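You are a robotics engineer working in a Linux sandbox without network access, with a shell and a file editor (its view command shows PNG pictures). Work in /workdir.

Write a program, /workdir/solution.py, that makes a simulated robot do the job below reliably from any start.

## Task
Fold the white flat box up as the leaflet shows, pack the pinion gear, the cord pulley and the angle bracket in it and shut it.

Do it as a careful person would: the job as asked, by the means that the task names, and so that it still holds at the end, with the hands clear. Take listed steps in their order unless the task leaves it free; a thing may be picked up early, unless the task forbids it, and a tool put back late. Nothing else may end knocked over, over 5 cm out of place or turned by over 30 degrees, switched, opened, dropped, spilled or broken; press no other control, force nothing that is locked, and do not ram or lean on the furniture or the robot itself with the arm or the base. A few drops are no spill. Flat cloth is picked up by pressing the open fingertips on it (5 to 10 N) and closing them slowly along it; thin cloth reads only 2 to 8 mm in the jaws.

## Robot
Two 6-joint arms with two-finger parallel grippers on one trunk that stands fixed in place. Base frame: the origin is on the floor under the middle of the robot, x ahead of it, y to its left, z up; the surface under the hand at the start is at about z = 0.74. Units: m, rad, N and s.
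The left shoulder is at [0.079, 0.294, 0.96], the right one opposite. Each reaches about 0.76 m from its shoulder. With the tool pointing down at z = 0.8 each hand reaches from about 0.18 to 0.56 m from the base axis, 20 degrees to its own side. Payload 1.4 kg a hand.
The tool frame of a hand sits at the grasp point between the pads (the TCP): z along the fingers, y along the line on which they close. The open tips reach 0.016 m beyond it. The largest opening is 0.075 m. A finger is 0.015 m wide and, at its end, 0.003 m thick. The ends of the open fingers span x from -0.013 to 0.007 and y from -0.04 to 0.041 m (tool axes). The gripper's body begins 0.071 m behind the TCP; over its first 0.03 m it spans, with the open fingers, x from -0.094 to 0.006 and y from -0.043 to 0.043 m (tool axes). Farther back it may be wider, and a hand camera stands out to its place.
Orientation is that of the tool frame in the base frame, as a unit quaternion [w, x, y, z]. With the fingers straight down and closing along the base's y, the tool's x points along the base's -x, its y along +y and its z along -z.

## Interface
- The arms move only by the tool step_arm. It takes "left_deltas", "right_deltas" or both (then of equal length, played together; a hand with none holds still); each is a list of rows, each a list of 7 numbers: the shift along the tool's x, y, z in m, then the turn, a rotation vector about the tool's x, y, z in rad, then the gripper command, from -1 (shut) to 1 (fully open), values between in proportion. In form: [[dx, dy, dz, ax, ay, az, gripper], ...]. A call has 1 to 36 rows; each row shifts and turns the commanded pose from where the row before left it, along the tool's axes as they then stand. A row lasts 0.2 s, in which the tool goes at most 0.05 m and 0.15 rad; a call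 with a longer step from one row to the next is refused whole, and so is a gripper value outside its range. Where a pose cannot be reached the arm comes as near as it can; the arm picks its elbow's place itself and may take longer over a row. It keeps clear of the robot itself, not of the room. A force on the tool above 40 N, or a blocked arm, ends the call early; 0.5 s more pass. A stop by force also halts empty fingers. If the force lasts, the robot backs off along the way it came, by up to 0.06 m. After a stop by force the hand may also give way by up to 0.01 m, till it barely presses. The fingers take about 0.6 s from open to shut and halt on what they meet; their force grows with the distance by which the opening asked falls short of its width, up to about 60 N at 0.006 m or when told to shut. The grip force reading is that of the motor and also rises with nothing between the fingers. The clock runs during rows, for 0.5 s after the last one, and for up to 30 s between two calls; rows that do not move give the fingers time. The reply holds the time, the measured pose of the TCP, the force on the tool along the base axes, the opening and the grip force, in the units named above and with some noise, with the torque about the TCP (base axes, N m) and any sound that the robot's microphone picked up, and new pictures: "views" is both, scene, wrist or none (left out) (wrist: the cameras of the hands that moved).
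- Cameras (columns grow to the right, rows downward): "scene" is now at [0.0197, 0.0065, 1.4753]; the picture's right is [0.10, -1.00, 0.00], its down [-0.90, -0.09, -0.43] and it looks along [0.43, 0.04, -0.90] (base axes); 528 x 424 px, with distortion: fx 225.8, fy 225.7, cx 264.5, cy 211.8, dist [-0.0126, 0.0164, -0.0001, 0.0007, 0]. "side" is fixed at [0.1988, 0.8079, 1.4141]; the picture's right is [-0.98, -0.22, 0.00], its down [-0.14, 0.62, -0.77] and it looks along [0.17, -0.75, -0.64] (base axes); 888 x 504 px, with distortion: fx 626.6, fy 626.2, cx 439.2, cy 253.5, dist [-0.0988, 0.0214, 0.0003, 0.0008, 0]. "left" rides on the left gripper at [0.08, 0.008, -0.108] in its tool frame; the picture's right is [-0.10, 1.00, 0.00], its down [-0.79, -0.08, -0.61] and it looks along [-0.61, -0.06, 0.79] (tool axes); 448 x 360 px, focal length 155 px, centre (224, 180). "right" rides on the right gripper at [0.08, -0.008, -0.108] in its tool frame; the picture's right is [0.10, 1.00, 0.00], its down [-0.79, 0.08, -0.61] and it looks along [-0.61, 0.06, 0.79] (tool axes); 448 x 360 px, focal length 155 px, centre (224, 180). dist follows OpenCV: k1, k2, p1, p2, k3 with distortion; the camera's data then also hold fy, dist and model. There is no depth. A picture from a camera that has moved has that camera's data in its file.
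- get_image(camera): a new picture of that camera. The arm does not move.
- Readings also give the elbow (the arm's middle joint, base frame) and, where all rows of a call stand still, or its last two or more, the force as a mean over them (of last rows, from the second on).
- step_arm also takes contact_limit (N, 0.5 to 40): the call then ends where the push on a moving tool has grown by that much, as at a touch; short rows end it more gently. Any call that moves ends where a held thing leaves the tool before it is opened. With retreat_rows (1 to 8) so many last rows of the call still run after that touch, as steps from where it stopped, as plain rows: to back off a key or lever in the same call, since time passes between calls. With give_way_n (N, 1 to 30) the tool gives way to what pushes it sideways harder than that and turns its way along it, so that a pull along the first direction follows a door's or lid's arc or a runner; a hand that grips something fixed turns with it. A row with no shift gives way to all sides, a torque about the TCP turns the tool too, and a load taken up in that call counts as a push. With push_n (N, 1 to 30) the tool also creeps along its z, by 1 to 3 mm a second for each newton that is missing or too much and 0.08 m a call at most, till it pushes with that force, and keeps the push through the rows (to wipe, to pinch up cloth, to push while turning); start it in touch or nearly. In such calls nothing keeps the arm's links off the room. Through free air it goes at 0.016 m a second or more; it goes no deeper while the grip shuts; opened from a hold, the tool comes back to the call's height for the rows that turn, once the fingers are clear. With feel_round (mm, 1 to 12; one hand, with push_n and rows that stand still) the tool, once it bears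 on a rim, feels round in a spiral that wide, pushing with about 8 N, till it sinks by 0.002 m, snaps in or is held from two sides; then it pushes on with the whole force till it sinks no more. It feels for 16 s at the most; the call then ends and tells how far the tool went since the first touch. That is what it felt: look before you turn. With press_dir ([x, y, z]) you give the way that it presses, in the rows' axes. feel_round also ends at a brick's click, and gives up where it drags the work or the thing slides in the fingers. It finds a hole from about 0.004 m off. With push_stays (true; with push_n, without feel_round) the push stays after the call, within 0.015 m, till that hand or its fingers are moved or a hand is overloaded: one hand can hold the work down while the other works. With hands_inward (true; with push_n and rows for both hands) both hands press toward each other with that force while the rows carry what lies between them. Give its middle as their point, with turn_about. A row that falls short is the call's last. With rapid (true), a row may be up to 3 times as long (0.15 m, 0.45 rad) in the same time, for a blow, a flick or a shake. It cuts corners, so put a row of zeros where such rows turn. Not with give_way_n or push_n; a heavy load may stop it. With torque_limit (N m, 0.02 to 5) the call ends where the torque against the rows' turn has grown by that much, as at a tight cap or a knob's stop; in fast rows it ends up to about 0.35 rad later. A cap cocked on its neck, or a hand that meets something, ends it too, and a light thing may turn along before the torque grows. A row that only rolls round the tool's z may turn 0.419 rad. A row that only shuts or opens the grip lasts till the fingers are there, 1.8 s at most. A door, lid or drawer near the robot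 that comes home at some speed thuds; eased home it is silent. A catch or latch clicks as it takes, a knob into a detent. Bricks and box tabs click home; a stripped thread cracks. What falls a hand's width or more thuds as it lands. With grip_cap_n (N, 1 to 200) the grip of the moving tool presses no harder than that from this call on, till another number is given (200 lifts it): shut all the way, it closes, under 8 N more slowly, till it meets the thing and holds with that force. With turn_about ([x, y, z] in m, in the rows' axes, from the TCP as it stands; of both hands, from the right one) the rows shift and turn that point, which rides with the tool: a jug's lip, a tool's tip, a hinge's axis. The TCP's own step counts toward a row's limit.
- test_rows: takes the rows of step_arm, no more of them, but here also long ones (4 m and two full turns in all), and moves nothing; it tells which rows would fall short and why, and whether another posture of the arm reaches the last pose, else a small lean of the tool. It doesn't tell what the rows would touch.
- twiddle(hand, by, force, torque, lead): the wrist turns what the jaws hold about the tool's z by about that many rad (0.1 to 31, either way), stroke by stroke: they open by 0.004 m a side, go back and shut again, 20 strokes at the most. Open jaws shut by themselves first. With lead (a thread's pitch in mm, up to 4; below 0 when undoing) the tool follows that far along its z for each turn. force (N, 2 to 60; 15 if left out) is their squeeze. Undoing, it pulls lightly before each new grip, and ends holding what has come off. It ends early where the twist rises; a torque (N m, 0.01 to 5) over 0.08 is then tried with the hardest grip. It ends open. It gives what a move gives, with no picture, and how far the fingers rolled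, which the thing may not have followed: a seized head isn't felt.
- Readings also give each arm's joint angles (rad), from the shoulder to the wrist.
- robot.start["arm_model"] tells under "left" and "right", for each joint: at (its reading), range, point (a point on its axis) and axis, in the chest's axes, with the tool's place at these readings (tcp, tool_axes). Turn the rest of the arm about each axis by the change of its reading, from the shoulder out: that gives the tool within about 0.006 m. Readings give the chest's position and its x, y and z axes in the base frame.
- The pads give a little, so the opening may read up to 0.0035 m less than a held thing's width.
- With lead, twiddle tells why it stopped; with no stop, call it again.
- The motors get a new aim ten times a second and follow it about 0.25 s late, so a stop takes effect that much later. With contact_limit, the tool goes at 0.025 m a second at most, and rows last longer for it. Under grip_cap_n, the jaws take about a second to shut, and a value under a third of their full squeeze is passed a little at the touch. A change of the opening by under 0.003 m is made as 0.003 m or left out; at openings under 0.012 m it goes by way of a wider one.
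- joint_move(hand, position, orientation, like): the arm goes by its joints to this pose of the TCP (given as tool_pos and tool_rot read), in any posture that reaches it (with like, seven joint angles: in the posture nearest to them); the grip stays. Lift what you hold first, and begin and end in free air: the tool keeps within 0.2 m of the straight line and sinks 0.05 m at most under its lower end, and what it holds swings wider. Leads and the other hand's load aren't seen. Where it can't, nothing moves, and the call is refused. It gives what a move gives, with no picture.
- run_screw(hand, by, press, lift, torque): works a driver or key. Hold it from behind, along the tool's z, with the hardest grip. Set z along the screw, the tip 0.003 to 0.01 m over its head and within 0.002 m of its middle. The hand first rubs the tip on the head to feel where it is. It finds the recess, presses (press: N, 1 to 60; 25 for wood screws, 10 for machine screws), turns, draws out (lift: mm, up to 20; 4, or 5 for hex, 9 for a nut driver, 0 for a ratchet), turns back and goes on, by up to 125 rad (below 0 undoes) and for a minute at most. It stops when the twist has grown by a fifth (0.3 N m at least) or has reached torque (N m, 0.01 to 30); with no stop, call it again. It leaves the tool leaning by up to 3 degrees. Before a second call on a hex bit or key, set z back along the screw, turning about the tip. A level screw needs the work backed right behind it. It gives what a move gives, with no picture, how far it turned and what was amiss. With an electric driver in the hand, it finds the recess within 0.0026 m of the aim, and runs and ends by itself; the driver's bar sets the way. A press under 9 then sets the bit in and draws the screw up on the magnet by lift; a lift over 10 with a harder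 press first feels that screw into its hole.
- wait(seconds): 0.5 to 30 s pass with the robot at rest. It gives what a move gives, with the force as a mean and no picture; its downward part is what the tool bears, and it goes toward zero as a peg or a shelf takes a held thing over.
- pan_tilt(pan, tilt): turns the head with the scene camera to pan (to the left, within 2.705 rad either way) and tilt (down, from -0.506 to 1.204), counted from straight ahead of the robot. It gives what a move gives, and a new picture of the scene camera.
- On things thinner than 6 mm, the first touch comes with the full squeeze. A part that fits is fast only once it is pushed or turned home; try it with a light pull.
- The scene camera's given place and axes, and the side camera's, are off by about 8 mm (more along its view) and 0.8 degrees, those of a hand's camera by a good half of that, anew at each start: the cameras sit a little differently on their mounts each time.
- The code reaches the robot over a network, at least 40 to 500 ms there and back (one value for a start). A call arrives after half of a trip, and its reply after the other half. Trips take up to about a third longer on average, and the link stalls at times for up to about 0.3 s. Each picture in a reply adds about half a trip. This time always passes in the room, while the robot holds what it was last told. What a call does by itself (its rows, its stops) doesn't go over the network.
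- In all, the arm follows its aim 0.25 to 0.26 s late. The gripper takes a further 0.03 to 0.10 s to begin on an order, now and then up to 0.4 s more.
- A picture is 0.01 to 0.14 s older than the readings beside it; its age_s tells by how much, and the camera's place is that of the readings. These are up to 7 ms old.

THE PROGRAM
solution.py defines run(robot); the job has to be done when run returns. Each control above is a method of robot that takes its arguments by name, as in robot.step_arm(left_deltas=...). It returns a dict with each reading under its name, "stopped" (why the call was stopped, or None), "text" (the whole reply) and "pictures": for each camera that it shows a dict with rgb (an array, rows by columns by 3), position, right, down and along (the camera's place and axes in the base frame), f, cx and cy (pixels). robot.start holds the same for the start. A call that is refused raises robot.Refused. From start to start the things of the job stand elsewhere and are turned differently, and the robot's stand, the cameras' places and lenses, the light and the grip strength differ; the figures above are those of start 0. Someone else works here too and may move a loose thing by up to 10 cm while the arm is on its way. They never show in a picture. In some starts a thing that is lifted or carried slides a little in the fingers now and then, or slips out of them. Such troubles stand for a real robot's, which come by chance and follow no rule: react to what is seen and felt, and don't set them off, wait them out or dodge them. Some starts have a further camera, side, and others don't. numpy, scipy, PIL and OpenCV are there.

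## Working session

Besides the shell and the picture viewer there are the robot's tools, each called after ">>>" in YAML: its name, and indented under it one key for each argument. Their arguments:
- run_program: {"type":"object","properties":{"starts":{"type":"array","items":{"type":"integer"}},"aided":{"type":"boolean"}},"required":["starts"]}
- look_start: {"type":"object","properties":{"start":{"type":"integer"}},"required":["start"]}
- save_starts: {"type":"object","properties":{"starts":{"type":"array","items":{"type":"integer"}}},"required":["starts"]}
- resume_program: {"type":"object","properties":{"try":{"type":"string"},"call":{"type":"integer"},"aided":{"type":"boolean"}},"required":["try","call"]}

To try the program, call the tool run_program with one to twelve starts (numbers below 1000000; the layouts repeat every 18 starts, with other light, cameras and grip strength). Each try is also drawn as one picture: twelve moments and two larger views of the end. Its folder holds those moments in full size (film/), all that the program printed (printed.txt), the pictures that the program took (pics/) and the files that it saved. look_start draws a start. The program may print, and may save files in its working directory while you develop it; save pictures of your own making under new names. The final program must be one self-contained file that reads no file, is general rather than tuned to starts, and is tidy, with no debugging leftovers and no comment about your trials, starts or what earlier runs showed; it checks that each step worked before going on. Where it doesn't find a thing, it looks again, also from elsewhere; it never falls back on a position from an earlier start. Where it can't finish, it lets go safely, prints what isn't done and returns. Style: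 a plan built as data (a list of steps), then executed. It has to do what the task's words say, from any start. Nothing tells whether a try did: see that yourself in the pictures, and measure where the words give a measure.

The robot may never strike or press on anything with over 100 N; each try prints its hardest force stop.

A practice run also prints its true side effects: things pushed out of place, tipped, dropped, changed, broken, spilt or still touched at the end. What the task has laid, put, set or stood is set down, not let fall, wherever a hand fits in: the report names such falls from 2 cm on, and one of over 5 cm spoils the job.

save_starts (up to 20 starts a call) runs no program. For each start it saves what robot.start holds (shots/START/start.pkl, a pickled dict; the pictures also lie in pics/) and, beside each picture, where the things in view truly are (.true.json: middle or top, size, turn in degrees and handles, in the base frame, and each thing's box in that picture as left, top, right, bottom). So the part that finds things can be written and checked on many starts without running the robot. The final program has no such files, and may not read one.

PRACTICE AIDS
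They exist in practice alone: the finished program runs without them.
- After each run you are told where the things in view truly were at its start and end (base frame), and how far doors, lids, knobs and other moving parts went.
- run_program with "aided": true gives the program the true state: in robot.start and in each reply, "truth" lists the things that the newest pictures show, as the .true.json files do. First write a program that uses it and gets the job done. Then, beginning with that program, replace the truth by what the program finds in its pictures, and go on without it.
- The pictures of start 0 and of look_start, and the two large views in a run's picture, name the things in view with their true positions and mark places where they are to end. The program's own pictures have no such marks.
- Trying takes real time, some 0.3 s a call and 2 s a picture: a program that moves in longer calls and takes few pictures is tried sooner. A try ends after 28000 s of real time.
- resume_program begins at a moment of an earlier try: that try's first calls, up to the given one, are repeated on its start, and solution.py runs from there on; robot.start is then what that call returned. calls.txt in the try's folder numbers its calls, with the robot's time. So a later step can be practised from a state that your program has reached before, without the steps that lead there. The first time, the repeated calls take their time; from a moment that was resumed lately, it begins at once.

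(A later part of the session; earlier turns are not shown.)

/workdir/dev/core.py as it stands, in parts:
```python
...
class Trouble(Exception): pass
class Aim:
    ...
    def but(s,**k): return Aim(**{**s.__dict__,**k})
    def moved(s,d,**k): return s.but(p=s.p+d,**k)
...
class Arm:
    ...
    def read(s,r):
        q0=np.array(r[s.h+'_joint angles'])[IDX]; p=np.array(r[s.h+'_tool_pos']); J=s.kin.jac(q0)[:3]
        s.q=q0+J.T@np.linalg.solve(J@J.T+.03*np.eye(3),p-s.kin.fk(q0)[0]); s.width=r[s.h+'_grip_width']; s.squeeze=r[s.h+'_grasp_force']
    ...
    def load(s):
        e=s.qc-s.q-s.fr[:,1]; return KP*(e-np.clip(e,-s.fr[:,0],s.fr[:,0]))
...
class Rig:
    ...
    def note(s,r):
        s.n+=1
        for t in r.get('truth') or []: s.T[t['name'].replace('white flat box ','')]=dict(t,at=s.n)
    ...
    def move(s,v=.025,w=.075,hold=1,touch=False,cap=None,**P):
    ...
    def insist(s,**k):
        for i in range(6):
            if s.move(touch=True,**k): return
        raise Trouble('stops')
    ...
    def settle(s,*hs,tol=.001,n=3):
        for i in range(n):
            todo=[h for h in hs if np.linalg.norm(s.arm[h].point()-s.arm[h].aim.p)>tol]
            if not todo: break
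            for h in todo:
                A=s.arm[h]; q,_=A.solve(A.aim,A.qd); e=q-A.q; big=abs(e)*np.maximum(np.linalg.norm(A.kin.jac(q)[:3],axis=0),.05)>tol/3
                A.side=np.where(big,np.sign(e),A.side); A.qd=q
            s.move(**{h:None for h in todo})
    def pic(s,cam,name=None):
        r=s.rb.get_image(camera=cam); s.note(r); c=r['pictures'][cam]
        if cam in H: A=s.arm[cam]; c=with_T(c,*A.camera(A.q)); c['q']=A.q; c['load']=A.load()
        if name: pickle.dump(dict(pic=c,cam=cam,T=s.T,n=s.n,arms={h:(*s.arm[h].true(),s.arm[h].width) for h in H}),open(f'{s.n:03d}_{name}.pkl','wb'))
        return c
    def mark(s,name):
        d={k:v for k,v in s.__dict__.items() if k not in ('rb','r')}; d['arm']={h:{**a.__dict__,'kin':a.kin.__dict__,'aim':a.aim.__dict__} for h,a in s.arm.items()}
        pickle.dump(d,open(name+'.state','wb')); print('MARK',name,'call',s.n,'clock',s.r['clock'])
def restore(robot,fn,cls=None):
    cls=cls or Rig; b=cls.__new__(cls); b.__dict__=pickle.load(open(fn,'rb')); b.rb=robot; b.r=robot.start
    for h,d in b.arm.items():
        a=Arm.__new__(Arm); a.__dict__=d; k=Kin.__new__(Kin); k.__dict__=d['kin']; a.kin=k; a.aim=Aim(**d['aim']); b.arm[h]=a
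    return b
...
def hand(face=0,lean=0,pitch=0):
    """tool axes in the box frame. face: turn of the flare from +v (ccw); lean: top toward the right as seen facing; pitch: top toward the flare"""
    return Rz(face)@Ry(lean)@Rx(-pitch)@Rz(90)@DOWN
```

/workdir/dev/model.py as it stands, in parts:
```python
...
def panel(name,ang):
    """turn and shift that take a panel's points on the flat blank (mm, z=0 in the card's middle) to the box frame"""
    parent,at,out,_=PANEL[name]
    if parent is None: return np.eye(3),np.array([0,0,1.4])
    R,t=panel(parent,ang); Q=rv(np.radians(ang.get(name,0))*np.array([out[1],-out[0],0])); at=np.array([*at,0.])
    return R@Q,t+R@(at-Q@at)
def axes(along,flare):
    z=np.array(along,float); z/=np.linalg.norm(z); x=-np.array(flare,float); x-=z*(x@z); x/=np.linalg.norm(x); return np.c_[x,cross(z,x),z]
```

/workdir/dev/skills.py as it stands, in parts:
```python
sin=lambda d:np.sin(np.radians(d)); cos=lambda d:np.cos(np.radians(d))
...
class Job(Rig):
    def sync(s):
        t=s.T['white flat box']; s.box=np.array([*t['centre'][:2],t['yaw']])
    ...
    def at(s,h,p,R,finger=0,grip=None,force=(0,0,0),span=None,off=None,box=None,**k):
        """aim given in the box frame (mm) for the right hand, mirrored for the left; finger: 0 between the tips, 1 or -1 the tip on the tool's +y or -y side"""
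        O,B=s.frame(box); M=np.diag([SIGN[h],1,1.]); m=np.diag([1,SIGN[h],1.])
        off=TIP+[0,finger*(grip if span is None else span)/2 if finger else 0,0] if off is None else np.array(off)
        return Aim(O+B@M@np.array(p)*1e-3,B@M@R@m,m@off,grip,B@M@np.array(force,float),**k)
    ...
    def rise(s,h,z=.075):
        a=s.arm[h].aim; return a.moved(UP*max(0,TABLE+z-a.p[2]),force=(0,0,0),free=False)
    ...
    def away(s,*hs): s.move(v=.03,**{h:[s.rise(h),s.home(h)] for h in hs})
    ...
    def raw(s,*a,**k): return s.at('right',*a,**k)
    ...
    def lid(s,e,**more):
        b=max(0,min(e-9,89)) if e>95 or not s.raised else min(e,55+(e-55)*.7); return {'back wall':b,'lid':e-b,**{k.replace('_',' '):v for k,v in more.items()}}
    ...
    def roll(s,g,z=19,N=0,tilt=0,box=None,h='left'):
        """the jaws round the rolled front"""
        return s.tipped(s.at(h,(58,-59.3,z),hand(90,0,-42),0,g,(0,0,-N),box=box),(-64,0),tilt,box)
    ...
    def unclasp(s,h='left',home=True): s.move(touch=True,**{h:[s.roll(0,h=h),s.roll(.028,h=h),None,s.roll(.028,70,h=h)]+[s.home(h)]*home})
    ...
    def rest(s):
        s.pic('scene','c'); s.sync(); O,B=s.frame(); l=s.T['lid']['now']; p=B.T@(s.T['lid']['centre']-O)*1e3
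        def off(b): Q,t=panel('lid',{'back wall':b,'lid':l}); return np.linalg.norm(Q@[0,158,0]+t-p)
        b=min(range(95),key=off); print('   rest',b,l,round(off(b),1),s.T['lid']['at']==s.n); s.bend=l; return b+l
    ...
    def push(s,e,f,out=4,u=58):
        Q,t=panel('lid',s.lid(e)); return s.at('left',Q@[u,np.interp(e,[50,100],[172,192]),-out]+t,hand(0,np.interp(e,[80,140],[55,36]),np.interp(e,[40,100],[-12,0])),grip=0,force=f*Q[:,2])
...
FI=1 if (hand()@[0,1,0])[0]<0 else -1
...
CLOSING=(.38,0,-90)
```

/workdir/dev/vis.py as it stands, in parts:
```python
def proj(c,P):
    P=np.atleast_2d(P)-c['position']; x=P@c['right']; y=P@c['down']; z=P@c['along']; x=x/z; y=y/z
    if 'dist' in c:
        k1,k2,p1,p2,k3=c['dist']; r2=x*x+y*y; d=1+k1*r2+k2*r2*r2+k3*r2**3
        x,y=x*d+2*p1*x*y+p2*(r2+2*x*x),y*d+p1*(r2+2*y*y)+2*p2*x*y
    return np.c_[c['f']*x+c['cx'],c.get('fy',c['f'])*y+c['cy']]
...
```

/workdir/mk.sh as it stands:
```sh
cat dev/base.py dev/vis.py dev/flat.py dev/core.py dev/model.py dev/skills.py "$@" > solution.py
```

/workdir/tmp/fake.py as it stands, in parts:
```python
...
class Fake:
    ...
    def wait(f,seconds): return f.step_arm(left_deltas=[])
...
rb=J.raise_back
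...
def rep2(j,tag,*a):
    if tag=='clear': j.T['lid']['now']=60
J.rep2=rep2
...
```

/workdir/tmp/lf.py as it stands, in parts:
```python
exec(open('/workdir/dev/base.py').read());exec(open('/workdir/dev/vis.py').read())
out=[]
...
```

View /workdir/tmp/a.png

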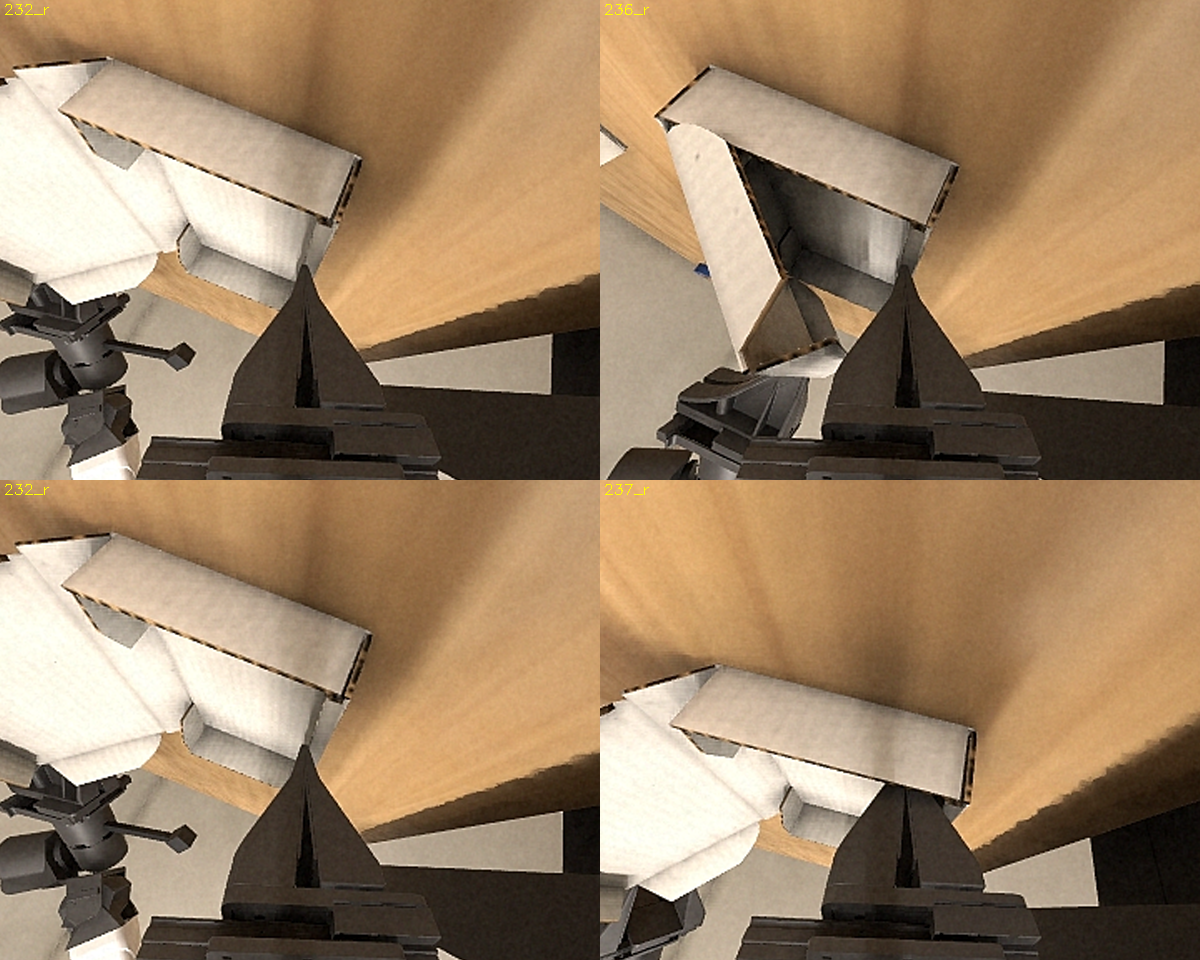

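```bash
cd /workdir
cat > tmp/e2.py <<'E'
class J2(Job):
    def corner(s,h,e,w,P=0,down=0,out=0,slack=0,lift=0,ang=None,fwd=0):
        Q,t=panel('lid',ang or {'back wall':90,'lid':e-90}); th=46; de=np.interp(e,[130,160],[30,10])
        R=panel('lid',{'lid':max(e,130)})[0]@axes((-sin(th)*cos(de),-sin(de),cos(th)*cos(de)),(0,-1,0))
        edge=np.array([82+29*cos(w)+1.4*sin(w)+out,180,29*sin(w)-1.4*cos(w)-lift]); over=8
        g=(edge[2]+lift+over*cos(th)+1.4)/sin(th)+slack; tip=edge+over*np.array([-sin(th),0,cos(th)])
        if P: return s.at(h,Q@tip+t,R,-FI,g*1e-3,(-P,-fwd,-down))
        return s.at(h,Q@(tip-g*np.array([cos(th),0,sin(th)]))+t,R,FI,g*1e-3,(0,-fwd,-down))
    def rim(s,g,z=30,N=0,back=0): return s.at('right',(60,-59.3,z),hand(90,0,-57),0,g,(0,back,-N))
    def guide(s,v,z=45,f=0): return s.raw((30,v,z),hand(90,-20,-32),grip=0,force=(0,f,0),off=TIP+[0,FI*.0028,0])
    def wings_in(s):
        h,o='left','right'; N=('back wall','lid','lid flap','left lid wing','right lid wing','left side','right side'); c=s.corner; push=s.push
        s.move(touch=True,hold=2,right=s.roll(0,N=3,box=CLOSING,h=o)); s.box=np.array(CLOSING); s.unclasp(o,False); e0=s.rest()
        s.move(right=[s.rim(.032,62),s.rim(.032)],left=[push(e0,0,26,135).but(free=True),push(e0,0,26)]); s.move(touch=True,hold=2,right=[s.rim(.018),s.rim(0),s.rim(0,N=6)]); s.pic(o,'r'); s.sync(); s.rep2('held',*N)
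        way=[push(e0+12,.6,14),push(75,1.2,9),push(95,1.8),push(110,2.2),push(122,2.3)]
        s.move(touch=True,**{h:way,o:[s.rim(0,N=8,back=b) for b in (1,2,2.5,2.5,2.5)]}); s.pic(o,'r'); s.rep2('bent',*N)
        s.move(touch=True,**{h:[push(105,1),push(85,0,8),push(60,0,14),push(60,0,14,90),c(h,62,55,out=14,lift=14,ang={'back wall':47,'lid':15})],o:[s.rim(0,N=8)]}); s.pic(o,'r'); s.rep2('ready',*N)
        way=[c(h,e,55,out=12,ang=s.lid(e),down=f*cos(180-e),fwd=f*sin(e),lift=3) for e,f in ((80,.8),(100,1.6),(115,2.2))]+[c(h,130,55,0,2.5,12,fwd=1.3),c(h,130,55,0,4,12,fwd=.6)]
        s.move(touch=True,**{h:way,o:[s.rim(0,N=8,back=b) for b in (1,2,2.5,2,1)]}); s.pic(o,'r'); s.rep2('down',*N); s.sync()
        if s.T['lid']['now']<30: raise Trouble('lid')
        s.mark('down'); out=s.rim(.018).moved([0,-.034,.022])
        s.move(touch=True,**{o:[s.rim(0),s.rim(.018),None,out]}); s.pic(o,'r'); s.rep2('released',*N)
        s.move(touch=True,**{o:[out.moved([-.01,-.06,.04]),c(o,130,55,out=30,lift=45).but(free=True),c(o,130,55,out=12,lift=8)]}); s.pic(o,'r'); s.rep2('alone',*N); s.sync()
        if s.T['lid']['now']<30: raise Trouble('lid')
        s.mark('alone')
        for part in (((129,55,0,1.7,12),),((129,55,.01,1.7,2),(129,72,2.5,1.7,0,2)),((129,88,3.3,1.7,0,2),(129,102,4,1.7,0,2)),((140,102,4,1.7,0,2),),((152,100,4,2,0,2),)):
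            s.move(touch=True,v=.012,hold=2,**{k:[c(k,*x) for x in part] for k in H}); s.pic(o,'r'); s.rep2(f'sq{part[-1]}',*N)
        s.pic('scene','c'); s.mark('in')
        s.move(touch=True,v=.012,hold=2,**{k:[c(k,152,85,.01,1.5,0,2),c(k,152,70,0,0,12,0,1)] for k in H}); s.pic(o,'r'); s.rep2('let go',*N); s.sync()
        s.move(touch=True,v=.012,hold=2,**{k:[c(k,152,70,0,0,14,0,9)] for k in H}); s.pic(o,'r'); s.rep2('lifted',*N); s.sync(); s.mark('loose')
        s.move(touch=True,**{k:[c(k,152,70,0,0,30,0,60)] for k in H}); s.pic(o,'r'); s.rep2('clear',*N); s.sync()
        if s.T['lid']['now']<40: raise Trouble('open')
        s.move(right=[s.guide(-70,65).moved([0,-.08,.03],free=True),s.guide(-70,50),s.guide(-56)],left=[push(150,0,40).but(free=True),push(150,0,14)]); s.settle(o)
        for part,v in ((((152,3),(160,4)),-52),(((166,5),),-52),(((172,6),),-52),(((180,9),),-66),(((180,16),),-66)):
            s.insist(v=.015,hold=2,**{h:[push(*x) for x in part],o:s.guide(v,f=1.5*(v>-60))}); s.pic(o,'r'); s.rep2(f'lid{part[-1]}',*N)
        s.note(s.rb.wait(seconds=8)); s.insist(**{h:[push(180,0),s.rise(h,.12)]}); s.pic(o,'r'); s.rep2('free',*N)
def run(robot):
    s=restore(robot,'/workdir/runs/044_start5/wings.state',J2); s.sync()
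    s.wings_in(); s.away(*H); s.note(s.rb.wait(seconds=10)); s.rest(); s.rep2('end','back wall','lid','lid flap')
E
sh mk.sh tmp/e2.py; sed -i "s/if tag=='clear'/if tag in('clear','down')/" tmp/fake.py; python3 tmp/fake.py 5
```

```text
fake ok 60 s
```

>>> resume_program:
  try: "044_start5"
  call: 224
  aided: true

```text
start 5: the program crashed; ended at 515 s after 16 calls; force stops 0; side effects: none; picture: runs/049_start5/film.png
truly, at the start (base frame, m): white flat box middle [0.326, -0.022, 0.741], turned -68.0 degrees; pinion gear middle [0.318, 0.199, 0.751], turned 121.0 degrees; white flat box inside top [0.327, -0.022, 0.743], turned -68.0 degrees; cord pulley middle [0.202, -0.224, 0.75], turned 76.0 degrees; angle bracket middle [0.3, -0.235, 0.751], turned 76.0 degrees; white flat box left side middle [0.286, 0.075, 0.741], turned to 0.0 degrees (shut 90.0, open 0.0); white flat box left back ear middle [0.361, 0.105, 0.741], turned to 0.0 degrees (shut 90.0, open 0.0); white flat box right front ear middle [0.289, -0.15, 0.741], turned to 0.0 degrees (shut 90.0, open 0.0); white flat box back wall middle [0.401, 0.008, 0.741], turned to -0.0 degrees (shut 90.0, open 0.0); white flat box left front ear middle [0.21, 0.044, 0.741], turned to 0.0 degrees (shut 90.0, open 0.0); white flat box left lid wing middle [0.438, 0.126, 0.741], turned to 0.0 degrees (shut 90.0, open 0.0); white flat box right side middle [0.365, -0.12, 0.741], turned to 0.0 degrees (shut 90.0, open 0.0); white flat box lid middle [0.472, 0.037, 0.741], turned to -0.0 degrees (shut 90.0, open 0.0); white flat box front wall middle [0.25, -0.053, 0.741], turned to -0.0 degrees (shut 90.0, open 0.0); white flat box wall top middle [0.23, -0.061, 0.741], turned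 to -0.0 degrees (shut 90.0, open 0.0); white flat box right back ear middle [0.44, -0.089, 0.741], turned to 0.0 degrees (shut 90.0, open 0.0)
truly, at the end (base frame, m): white flat box middle [0.362, -0.034, 0.742], turned -72.0 degrees; pinion gear middle [0.332, 0.37, 0.751], turned 121.0 degrees; white flat box inside top [0.363, -0.034, 0.743], turned -72.0 degrees; cord pulley middle [0.202, -0.224, 0.75], turned 76.0 degrees; angle bracket middle [0.3, -0.235, 0.751], turned 76.0 degrees; white flat box left lid wing middle [0.432, 0.084, 0.828], turned to 53.6 degrees (shut 90.0, open 0.0); white flat box right side middle [0.389, -0.116, 0.76], turned to 89.5 degrees (shut 90.0, open 0.0); white flat box left back ear middle [0.398, 0.046, 0.76], turned to 89.1 degrees (shut 90.0, open 0.0); white flat box left side middle [0.335, 0.048, 0.76], turned to 90.5 degrees (shut 90.0, open 0.0); white flat box right lid wing middle [0.487, -0.087, 0.828], turned to 58.6 degrees (shut 90.0, open 0.0); white flat box right back ear middle [0.44, -0.077, 0.76], turned to 85.5 degrees (shut 90.0, open 0.0); white flat box wall top middle [0.305, -0.053, 0.779], turned to 85.9 degrees (shut 90.0, open 0.0); white flat box inner wall middle [0.309, -0.052, 0.761], turned to 92.9 degrees (shut 90.0, open 0.0); white flat box front wall middle [0.302, -0.054, 0.76], turned to 89.2 degrees (shut 90.0, open 0.0); white flat box lid middle [0.468, 0.001, 0.821], turned to 17.8 degrees (shut 90.0, open 0.0); white flat box back wall middle [0.433, -0.011, 0.755], turned to 47.1 degrees (shut 90.0, open 0.0)
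truly, parts that move: white flat box left side turns from 90 (shut) to 0 (open) degrees: 0 at the start, 0 to 90.5 on the way, 90.5 at the end; white flat box left back ear turns from 90 (shut) to 0 (open) degrees: 0 at the start, 0 to 90.1 on the way, 89.1 at the end; white flat box right front ear turns from 90 (shut) to 0 (open) degrees: 0 at the start, 0 to 89.4 on the way, 89.4 at the end; white flat box back wall turns from 90 (shut) to 0 (open) degrees: -0 at the start, -0 to 47.1 on the way, 47.1 at the end; white flat box left front ear turns from 90 (shut) to 0 (open) degrees: 0 at the start, 0 to 0 on the way, 0 at the end; white flat box left lid wing turns from 90 (shut) to 0 (open) degrees: 0 at the start, 0 to 54.7 on the way, 53.6 at the end; white flat box right side turns from 90 (shut) to 0 (open) degrees: 0 at the start, 0 to 89.6 on the way, 89.5 at the end; white flat box lid turns from 90 (shut) to 0 (open) degrees: -0 at the start, -0 to 41.7 on the way, 17.8 at the end
   rest 41 0.5 1.4 True
230 held l[-64 162  55] F[ 1  1 -1] w0.0 g41 r[ 59 -58  29] F[-1  0 -8] w9.0 g54 bw=42 l=0 lf=90 llw=55 rlw=59? ls=90 rs=90 box[375  -1 742] -89 t0
232 bent l[-60  15 116] F[ 1 -2 -1] w0.0 g41 r[ 63 -58  28] F[ 0  3 -8] w8.6 g54 bw=42? l=33 lf=90 llw=54 rlw=59 ls=90 rs=90 box[376  -4 743] -89 t1
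234 ready l[-81 139  93] F[1 0 0] w41.8 g0 r[ 62 -59  29] F[ 1 -1 -7] w8.6 g54 bw=46 l=12 lf=90 llw=54 rlw=59? ls=90 rs=90 box[375  -5 742] -90 t0
236 down l[-83  13  89] F[ 1 -1 -3] w42.1 g0 r[ 63 -58  28] F[-1  1 -8] w8.6 g54 bw=46? l=42 lf=90 llw=54 rlw=59 ls=90 rs=90 box[375  -5 741] -90 t0
MARK down call 236 clock 507.0
238 released l[-90  12  87] F[ 1 -1 -2] w42.1 g0 r[ 94 -55  55] F[-1  0  0] w17.6 g0 bw=47? l=18 lf=90 llw=54 rlw=59? ls=90 rs=90 box[362 -34 742] -72 t0
240 alone l[-90  11  86] F[ 1 -1 -2] w42.1 g0 r[ 77  20 109] F[-2  0 -1] w40.3 g0 bw=47 l=18 lf=90? llw=54 rlw=59 ls=90 rs=90 box[362 -34 742] -72 t0
Traceback (most recent call last):
  File "solution.py", line 600, in run
    s.wings_in(); s.away(*H); s.note(s.rb.wait(seconds=10)); s.rest(); s.rep2('end','back wall','lid','lid flap')
    ~~~~~~~~~~^^
  File "solution.py", line 585, in wings_in
    if s.T['lid']['now']<30: raise Trouble('lid')
                             ^^^^^^^^^^^^^^^^^^^^
<run_path>.Trouble: lid
```

```bash
cd /workdir && python3 dev/sheet.py 049 r 2 700 .2 232 238
```

```text
(no output)
```

View /workdir/tmp/a.png

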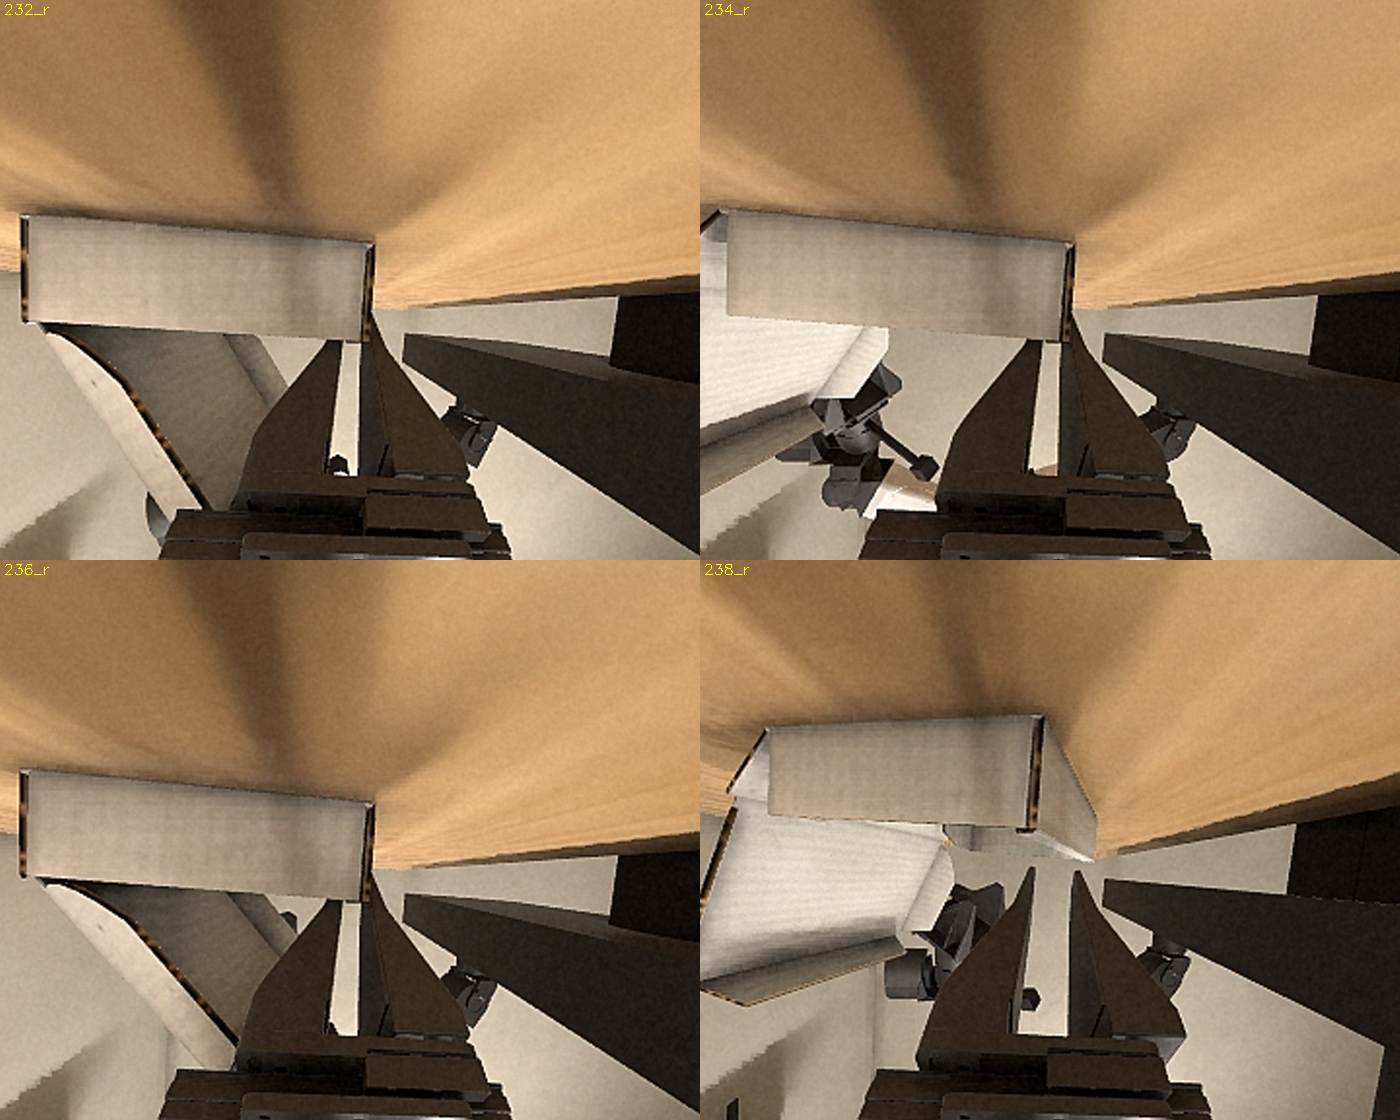

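```bash
cd /workdir
python3 - <<'E'
s=open('/workdir/tmp/e2.py').read()
a=s.index('        edge=np.array'); b=s.index('    def rim')
s=s[:a]+'''        edge=np.array([82+29*cos(w)+1.4*sin(w),180,29*sin(w)-1.4*cos(w)]); over=9 if P else 14; t=t+Q@[0,0,-lift]
        tip=edge+over*np.array([-sin(th),0,cos(th)]); g=(tip[2]+1.4)/sin(th)+slack
        if P: return s.at(h,Q@tip+t,R,-FI,g*1e-3,(-P,-fwd,-down))
        return s.at(h,Q@(tip-g*np.array([cos(th),0,sin(th)]))+t,R,FI,(g+out)*1e-3,(0,-fwd,-down))
'''+s[b:]
s=s.replace("def rim(s,g,z=30,","def rim(s,g,z=32,").replace("out=s.rim(.018).moved([0,-.034,.022])","out=s.rim(.018).moved([0,-.026,.03])").replace("[s.rim(0),s.rim(.018),None,out]","[s.rim(0),s.rim(.018),None,s.rim(.018,36),out]")
s=s.replace("c(o,130,55,out=30,lift=45)","c(o,130,55,out=18,lift=45)").replace("c(k,152,70,0,0,12,0,1)","c(k,152,60,0,0,0,0,1)").replace("c(k,152,70,0,0,14,0,9)","c(k,152,60,0,0,0,0,9)").replace("c(k,152,70,0,0,30,0,60)","c(k,152,50,0,0,10,0,60)")
open('/workdir/tmp/e2.py','w').write(s)
E
sh mk.sh tmp/e2.py; python3 tmp/fake.py 5
```

```text
fake ok 60 s
```

```bash
cd /workdir && sed -i 's/c(k,152,60,/c(k,152,45,/g; s/c(k,152,50,/c(k,152,45,/' tmp/e2.py && sh mk.sh tmp/e2.py; python3 tmp/fake.py 5
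```

```text
fake ok 60 s
```

>>> resume_program:
  try: "044_start5"
  call: 224
  aided: true

```text
start 5: the program crashed; ended at 516 s after 16 calls; force stops 0; side effects: flatbox lid is still touched; picture: runs/050_start5/film.png
truly, at the start (base frame, m): white flat box middle [0.326, -0.022, 0.741], turned -68.0 degrees; pinion gear middle [0.318, 0.199, 0.751], turned 121.0 degrees; white flat box inside top [0.327, -0.022, 0.743], turned -68.0 degrees; cord pulley middle [0.202, -0.224, 0.75], turned 76.0 degrees; angle bracket middle [0.3, -0.235, 0.751], turned 76.0 degrees; white flat box left side middle [0.286, 0.075, 0.741], turned to 0.0 degrees (shut 90.0, open 0.0); white flat box left back ear middle [0.361, 0.105, 0.741], turned to 0.0 degrees (shut 90.0, open 0.0); white flat box right front ear middle [0.289, -0.15, 0.741], turned to 0.0 degrees (shut 90.0, open 0.0); white flat box back wall middle [0.401, 0.008, 0.741], turned to -0.0 degrees (shut 90.0, open 0.0); white flat box left front ear middle [0.21, 0.044, 0.741], turned to 0.0 degrees (shut 90.0, open 0.0); white flat box left lid wing middle [0.438, 0.126, 0.741], turned to 0.0 degrees (shut 90.0, open 0.0); white flat box right side middle [0.365, -0.12, 0.741], turned to 0.0 degrees (shut 90.0, open 0.0); white flat box lid middle [0.472, 0.037, 0.741], turned to -0.0 degrees (shut 90.0, open 0.0); white flat box front wall middle [0.25, -0.053, 0.741], turned to -0.0 degrees (shut 90.0, open 0.0); white flat box wall top middle [0.23, -0.061, 0.741], turned to -0.0 degrees (shut 90.0, open 0.0); white flat box right back ear middle [0.44, -0.089, 0.741], turned to 0.0 degrees (shut 90.0, open 0.0)
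truly, at the end (base frame, m): white flat box middle [0.32, -0.03, 0.741], turned -40.0 degrees; pinion gear middle [0.332, 0.37, 0.751], turned 121.0 degrees; white flat box inside top [0.321, -0.028, 0.743], turned -40.0 degrees; cord pulley middle [0.202, -0.224, 0.75], turned 76.0 degrees; angle bracket middle [0.3, -0.235, 0.751], turned 76.0 degrees; white flat box lid middle [0.385, 0.049, 0.826], turned to 20.7 degrees (shut 90.0, open 0.0); white flat box left lid wing middle [0.309, 0.099, 0.831], turned to 53.5 degrees (shut 90.0, open 0.0); white flat box lid flap middle [0.387, 0.052, 0.885], turned to 89.7 degrees (shut 90.0, open 0.0); white flat box right side middle [0.386, -0.085, 0.76], turned to 89.5 degrees (shut 90.0, open 0.0); white flat box back wall middle [0.367, 0.027, 0.756], turned to 52.0 degrees (shut 90.0, open 0.0); white flat box left back ear middle [0.307, 0.058, 0.76], turned to 89.1 degrees (shut 90.0, open 0.0); white flat box right lid wing middle [0.447, -0.015, 0.831], turned to 58.6 degrees (shut 90.0, open 0.0); white flat box right back ear middle [0.409, -0.025, 0.76], turned to 86.1 degrees (shut 90.0, open 0.0); white flat box wall top middle [0.282, -0.076, 0.779], turned to 85.7 degrees (shut 90.0, open 0.0); white flat box inner wall middle [0.284, -0.073, 0.761], turned to 93.2 degrees (shut 90.0, open 0.0); white flat box front wall middle [0.28, -0.078, 0.76], turned to 89.2 degrees (shut 90.0, open 0.0)
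truly, parts that move: white flat box left side turns from 90 (shut) to 0 (open) degrees: 0 at the start, 0 to 90.5 on the way, 90.5 at the end; white flat box left back ear turns from 90 (shut) to 0 (open) degrees: 0 at the start, 0 to 90.1 on the way, 89.1 at the end; white flat box right front ear turns from 90 (shut) to 0 (open) degrees: 0 at the start, 0 to 0 on the way, 0 at the end; white flat box back wall turns from 90 (shut) to 0 (open) degrees: -0 at the start, -0 to 52.4 on the way, 52 at the end; white flat box left front ear turns from 90 (shut) to 0 (open) degrees: 0 at the start, 0 to 0 on the way, 0 at the end; white flat box left lid wing turns from 90 (shut) to 0 (open) degrees: 0 at the start, 0 to 54.1 on the way, 53.5 at the end; white flat box right side turns from 90 (shut) to 0 (open) degrees: 0 at the start, 0 to 89.6 on the way, 89.5 at the end; white flat box lid turns from 90 (shut) to 0 (open) degrees: -0 at the start, -0 to 44.6 on the way, 20.7 at the end
   rest 41 0.5 0.8 True
230 held l[-65 164  57] F[ 1  1 -1] w0.0 g41 r[ 59 -58  30] F[ 0  0 -7] w8.6 g54 bw=42 l=0 lf=90 llw=54 rlw=59? ls=90 rs=90 box[373  -2 742] -89 t0
232 bent l[-60  16 116] F[ 2 -2 -1] w0.0 g41 r[ 63 -58  29] F[-1  2 -8] w8.6 g54 bw=42? l=32 lf=90 llw=54 rlw=59 ls=90 rs=90 box[374  -6 743] -89 t1
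234 ready l[-71 145  89] F[ 5  0 -2] w61.6 g0 r[ 64 -59  30] F[-1 -1 -8] w8.6 g55 bw=45 l=11 lf=90 llw=54 rlw=59? ls=90 rs=90 box[375 -10 742] -91 t0
236 down l[-62  14  90] F[ 1 -1 -3] w58.7 g1 r[ 66 -58  29] F[-2  1 -9] w8.6 g54 bw=45? l=45 lf=90 llw=54 rlw=59 ls=90 rs=90 box[375 -12 741] -91 t0
MARK down call 236 clock 507.0
238 released l[-74   9  88] F[ 1  0 -2] w58.7 g0 r[ 84 -55  66] F[1 0 1] w17.6 g0 bw=52 l=21 lf=90 llw=54 rlw=59 ls=90? rs=90 box[321 -29 741] -40 t0
240 alone l[-74   8  87] F[ 1  0 -2] w58.7 g0 r[ 58  19 108] F[-1  0 -1] w59.8 g0 bw=52 l=21 lf=90 llw=54 rlw=59 ls=90? rs=90 box[320 -30 741] -40 t0
Traceback (most recent call last):
  File "solution.py", line 600, in run
    s.wings_in(); s.away(*H); s.note(s.rb.wait(seconds=10)); s.rest(); s.rep2('end','back wall','lid','lid flap')
    ~~~~~~~~~~^^
  File "solution.py", line 585, in wings_in
    if s.T['lid']['now']<30: raise Trouble('lid')
                             ^^^^^^^^^^^^^^^^^^^^
<run_path>.Trouble: lid
```

```bash
cd /workdir
cat > tmp/e2.py <<'E'
class J2(Job):
    def corner(s,h,b,l,w,P=0,down=0,fwd=0,drag=0,slack=0,out=0,lift=0):
        Q,t=panel('lid',{'back wall':b,'lid':l}); th=46; de=np.clip(160-b-l,10,58)
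        R=Q@axes((-sin(th)*cos(de),-sin(de),cos(th)*cos(de)),(0,-1,0)); over=10 if P else 12
        tip=np.array([82+29*cos(w)+1.4*sin(w)-over*sin(th),176,29*sin(w)-1.4*cos(w)+over*cos(th)]); g=(tip[2]+1.4)/sin(th)+slack; t=t+Q@[0,0,-lift]-[0,drag,0]
        if P: return s.at(h,Q@tip+t,R,grip=g*1e-3,force=(-P,-fwd,-down),off=TIP+[.004,-FI*g/2e3,0])
        return s.at(h,Q@(tip-g*np.array([cos(th),0,sin(th)]))+t,R,grip=(g+out)*1e-3,force=(0,-fwd,-down),off=TIP+[.004,FI*(g+out)/2e3,0])
    def rim(s,g,z=32,N=0,back=0): return s.at('right',(60,-59.3,z),hand(90,0,-57),0,g,(0,back,-N))
    def guide(s,v,z=45,f=0): return s.raw((30,v,z),hand(90,-20,-32),grip=0,force=(0,f,0),off=TIP+[0,FI*.0028,0])
    def prebend(s):
        h,o='left','right'; N=('back wall','lid','lid flap','left lid wing','right lid wing','left side','right side'); push=s.push
        s.move(touch=True,hold=2,right=s.roll(0,N=3,box=CLOSING,h=o)); s.box=np.array(CLOSING); s.unclasp(o,False); e0=s.rest()
        s.move(right=[s.rim(.032,62),s.rim(.032)],left=[push(e0,0,26,135).but(free=True),push(e0,0,26)]); s.move(touch=True,hold=2,right=[s.rim(.018),s.rim(0),s.rim(0,N=6)]); s.pic(o,'r'); s.sync(); s.rep2('held',*N)
        way=[push(e0+12,.6,14),push(75,1.2,9),push(95,1.8),push(110,2.2),push(122,2.3),push(138,2.5)]
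        s.move(touch=True,**{h:way,o:[s.rim(0,N=8,back=b) for b in (1,2,2.5,2.5,2.5,2)]}); s.note(s.rb.wait(seconds=8)); s.pic(o,'r'); s.rep2('bent',*N)
        s.move(touch=True,**{h:[push(115,1),push(95,0),push(72,0,12),push(72,0,12,140)],o:[s.rim(0,N=8),s.rim(0,N=4)]})
        s.move(touch=True,**{o:[s.rim(0),s.rim(.018),None,s.rim(.018,40),s.rim(.018,70).moved([0,-.04,0])]})
    def wings_in(s):
        h,o='left','right'; N=('back wall','lid','lid flap','left lid wing','right lid wing','left side','right side'); c=s.corner; push=s.push
        e=s.rest(); l=s.bend; b=e-l
        s.move(**{k:[s.rise(k,.13),c(k,b,l,55,out=14,lift=8).moved([0,-.04*SIGN[k],.055],free=True),c(k,b,l,55,out=14,lift=8).moved([0,0,.05]),c(k,b,l,55,out=14,lift=8)] for k in H}); s.settle(*H); s.pic(o,'r'); s.rep2('ready',*N)
        for part in (((b,l,55,0,0,0,0,0,10),(b,l,55,.01),(b,l,72,2.2,.3,0,0,2)),((b,l,88,3.2,.6,0,0,2),(b,l,102,4,1,0,0,2)),((b+5,l+9,102,4,2,.5,2,2),(62,44,102,4,2.2,.7,6,2)),((74,53,102,4,2,.7,10,2),),((84,57,102,4,2,.5,10,2),),((88,64,100,4,2,.3,10,2),)):
            s.move(touch=True,v=.012,hold=2,**{k:[c(k,*x) for x in part] for k in H}); s.pic(o,'r'); s.rep2(f'sq{np.round(part[-1],1)}',*N)
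        s.pic('scene','c'); s.rep2('in',*N); s.mark('in'); s.sync()
        if s.T['lid']['now']<45: raise Trouble('open')
        s.move(touch=True,v=.012,hold=2,**{k:[c(k,88,64,85,.01,1.5,slack=2),c(k,88,64,45,lift=1)] for k in H}); s.pic(o,'r'); s.rep2('let go',*N); s.sync()
        s.move(touch=True,v=.012,hold=2,**{k:[c(k,88,64,45,lift=9)] for k in H}); s.pic(o,'r'); s.rep2('lifted',*N); s.sync(); s.mark('loose')
        s.move(touch=True,**{k:[c(k,88,64,45,out=10,lift=60)] for k in H}); s.pic(o,'r'); s.rep2('clear',*N); s.sync()
        if s.T['lid']['now']<45: raise Trouble('open')
        s.move(right=[s.guide(-70,65).moved([0,-.08,.03],free=True),s.guide(-70,50),s.guide(-56)],left=[push(150,0,40).but(free=True),push(150,0,14)]); s.settle(o)
        for part,v in ((((152,3),(160,4)),-52),(((166,5),),-52),(((172,6),),-52),(((180,9),),-66),(((180,16),),-66)):
            s.insist(v=.015,hold=2,**{h:[push(*x) for x in part],o:s.guide(v,f=1.5*(v>-60))}); s.pic(o,'r'); s.rep2(f'lid{part[-1]}',*N)
        s.note(s.rb.wait(seconds=8)); s.insist(**{h:[push(180,0),s.rise(h,.12)]}); s.pic(o,'r'); s.rep2('free',*N)
CLOSING=(.375,0,-90)
def run(robot):
    s=restore(robot,'/workdir/runs/044_start5/wings.state',J2); s.sync()
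    s.prebend(); s.mark('bent'); s.wings_in(); s.away(*H); s.note(s.rb.wait(seconds=10)); s.rest(); s.rep2('end','back wall','lid','lid flap')
E
sh mk.sh tmp/e2.py; sed -i "s/if tag in('clear','down')/if tag in('clear','down','in')/" tmp/fake.py; python3 tmp/fake.py 5
```

```text
Traceback (most recent call last):
  File "/workdir/tmp/fake.py", line 61, in <module>
    G['LEAST']=0; G["run"](fk); print('fake ok',round(fk.t),'s')
                  ~~~~~~~~^^^^
  File "<string>", line 598, in run
  File "<string>", line 582, in wings_in
  File "<string>", line 216, in move
  File "/workdir/tmp/fake.py", line 39, in plan
    out=pl(j,P,v,w); m=[9,9,9,9,9]
  File "<string>", line 196, in plan
sol.Trouble: left hand cannot reach [0.4688 0.1273 0.8987] [0.09   1.1816 0.5847 1.9504 1.0735 0.8753] -1
```

```bash
cd /workdir && python3 - <<'E'
s=open('/workdir/tmp/e2.py').read()
s=s.replace("c(k,b,l,55,out=14,lift=8).moved([0,-.04*SIGN[k],.055],free=True),c(k,b,l,55,out=14,lift=8).moved([0,0,.05]),","c(k,b,l,55,out=14,lift=8).moved([0,-.06*SIGN[k],0],free=True),").replace("s.rise(k,.13)","s.rise(k,.1)")
open('/workdir/tmp/e2.py','w').write(s)
E
for x in .375 .36 .345; do sed -i "s/^CLOSING=.*/CLOSING=($x,0,-90)/" tmp/e2.py; sed -i "s/if tag in('clear','down','in'): j.T\['lid'\]\['now'\]=60/if tag in('clear','down','in'): j.T['lid']['now']=60\n    if tag=='held': j.T['white flat box'].update(centre=[*G['CLOSING'][:2],.741],yaw=-90); j.sync()/" tmp/fake.py;  sh mk.sh tmp/e2.py; echo $x; python3 tmp/fake.py 5 2>&1 | tail -8; done; grep -c "tag=='held'" tmp/fake.py
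```

```text
.375
                  ~~~~~~~~^^^^
  File "<string>", line 598, in run
  File "<string>", line 582, in wings_in
  File "<string>", line 216, in move
  File "/workdir/tmp/fake.py", line 39, in plan
    out=pl(j,P,v,w); m=[9,9,9,9,9]
  File "<string>", line 196, in plan
sol.Trouble: left hand cannot reach [0.4851 0.1196 0.8437] [0.111  1.3213 0.5245 1.8928 1.0943 0.8401] -1
.36
                  ~~~~~~~~^^^^
  File "<string>", line 598, in run
  File "<string>", line 582, in wings_in
  File "<string>", line 216, in move
  File "/workdir/tmp/fake.py", line 39, in plan
    out=pl(j,P,v,w); m=[9,9,9,9,9]
  File "<string>", line 196, in plan
sol.Trouble: left hand cannot reach [0.4701 0.1196 0.8437] [0.1143 1.3017 0.5581 1.8768 1.0923 0.8436] -1
.345
                  ~~~~~~~~^^^^
  File "<string>", line 598, in run
  File "<string>", line 582, in wings_in
  File "<string>", line 216, in move
  File "/workdir/tmp/fake.py", line 39, in plan
    out=pl(j,P,v,w); m=[9,9,9,9,9]
  File "<string>", line 196, in plan
sol.Trouble: left hand cannot reach [0.4551 0.1196 0.8437] [ 0.1182  1.6412 -0.1409  2.2387  1.0913  0.845 ] -1
3
```

```bash
cd /workdir && python3 - <<'E'
import glob,pickle,cv2,numpy as np
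exec(open('/workdir/dev/base.py').read());exec(open('/workdir/dev/vis.py').read())
c=[]
for fn in glob.glob('/workdir/runs/0[234]*/*_[lr].pkl'):
    d=pickle.load(open(fn,'rb'))
    if 'arms' not in d: continue
    o='left' if d['cam']=='right' else 'right'; p,R,w=d['arms'][o]; P=p+R@[-.015,0,-.015]; x=proj(d['pic'],P)[0]; v=d['pic']['position']-P; D=np.linalg.norm(v)
    if -v@d['pic']['along']>0 and 40<x[0]<408 and 40<x[1]<300 and D<.26 and not(130<x[0]<320 and x[1]>200): c.append((D,fn,x,R.T@v/D,w))
c.sort(key=lambda t:t[0]); out=[]; seen=[]
for D,fn,x,v,w in c:
    if any(v@u>.95 for u in seen): continue
    seen.append(v); d=pickle.load(open(fn,'rb')); im=(255*(d['pic']['rgb'][...,::-1]/255.)**.5).astype(np.uint8); r=.075*155/D*1.3; s=400/(2*r)
    o=cv2.warpAffine(im,np.array([[s,0,200-x[0]*s],[0,s,200-x[1]*s]]),(400,400),flags=cv2.INTER_CUBIC); cv2.putText(o,fn[14:17]+fn[-10:-4]+str(np.round(v,1)),(3,14),0,.5,(0,0,255),1); out.append(o)
    if len(out)==12: break
while len(out)%4: out.append(out[0]*0)
cv2.imwrite('/workdir/tmp/a.png',np.vstack([np.hstack(out[i:i+4]) for i in range(0,len(out),4)]))
E
```

```text
(no output)
```

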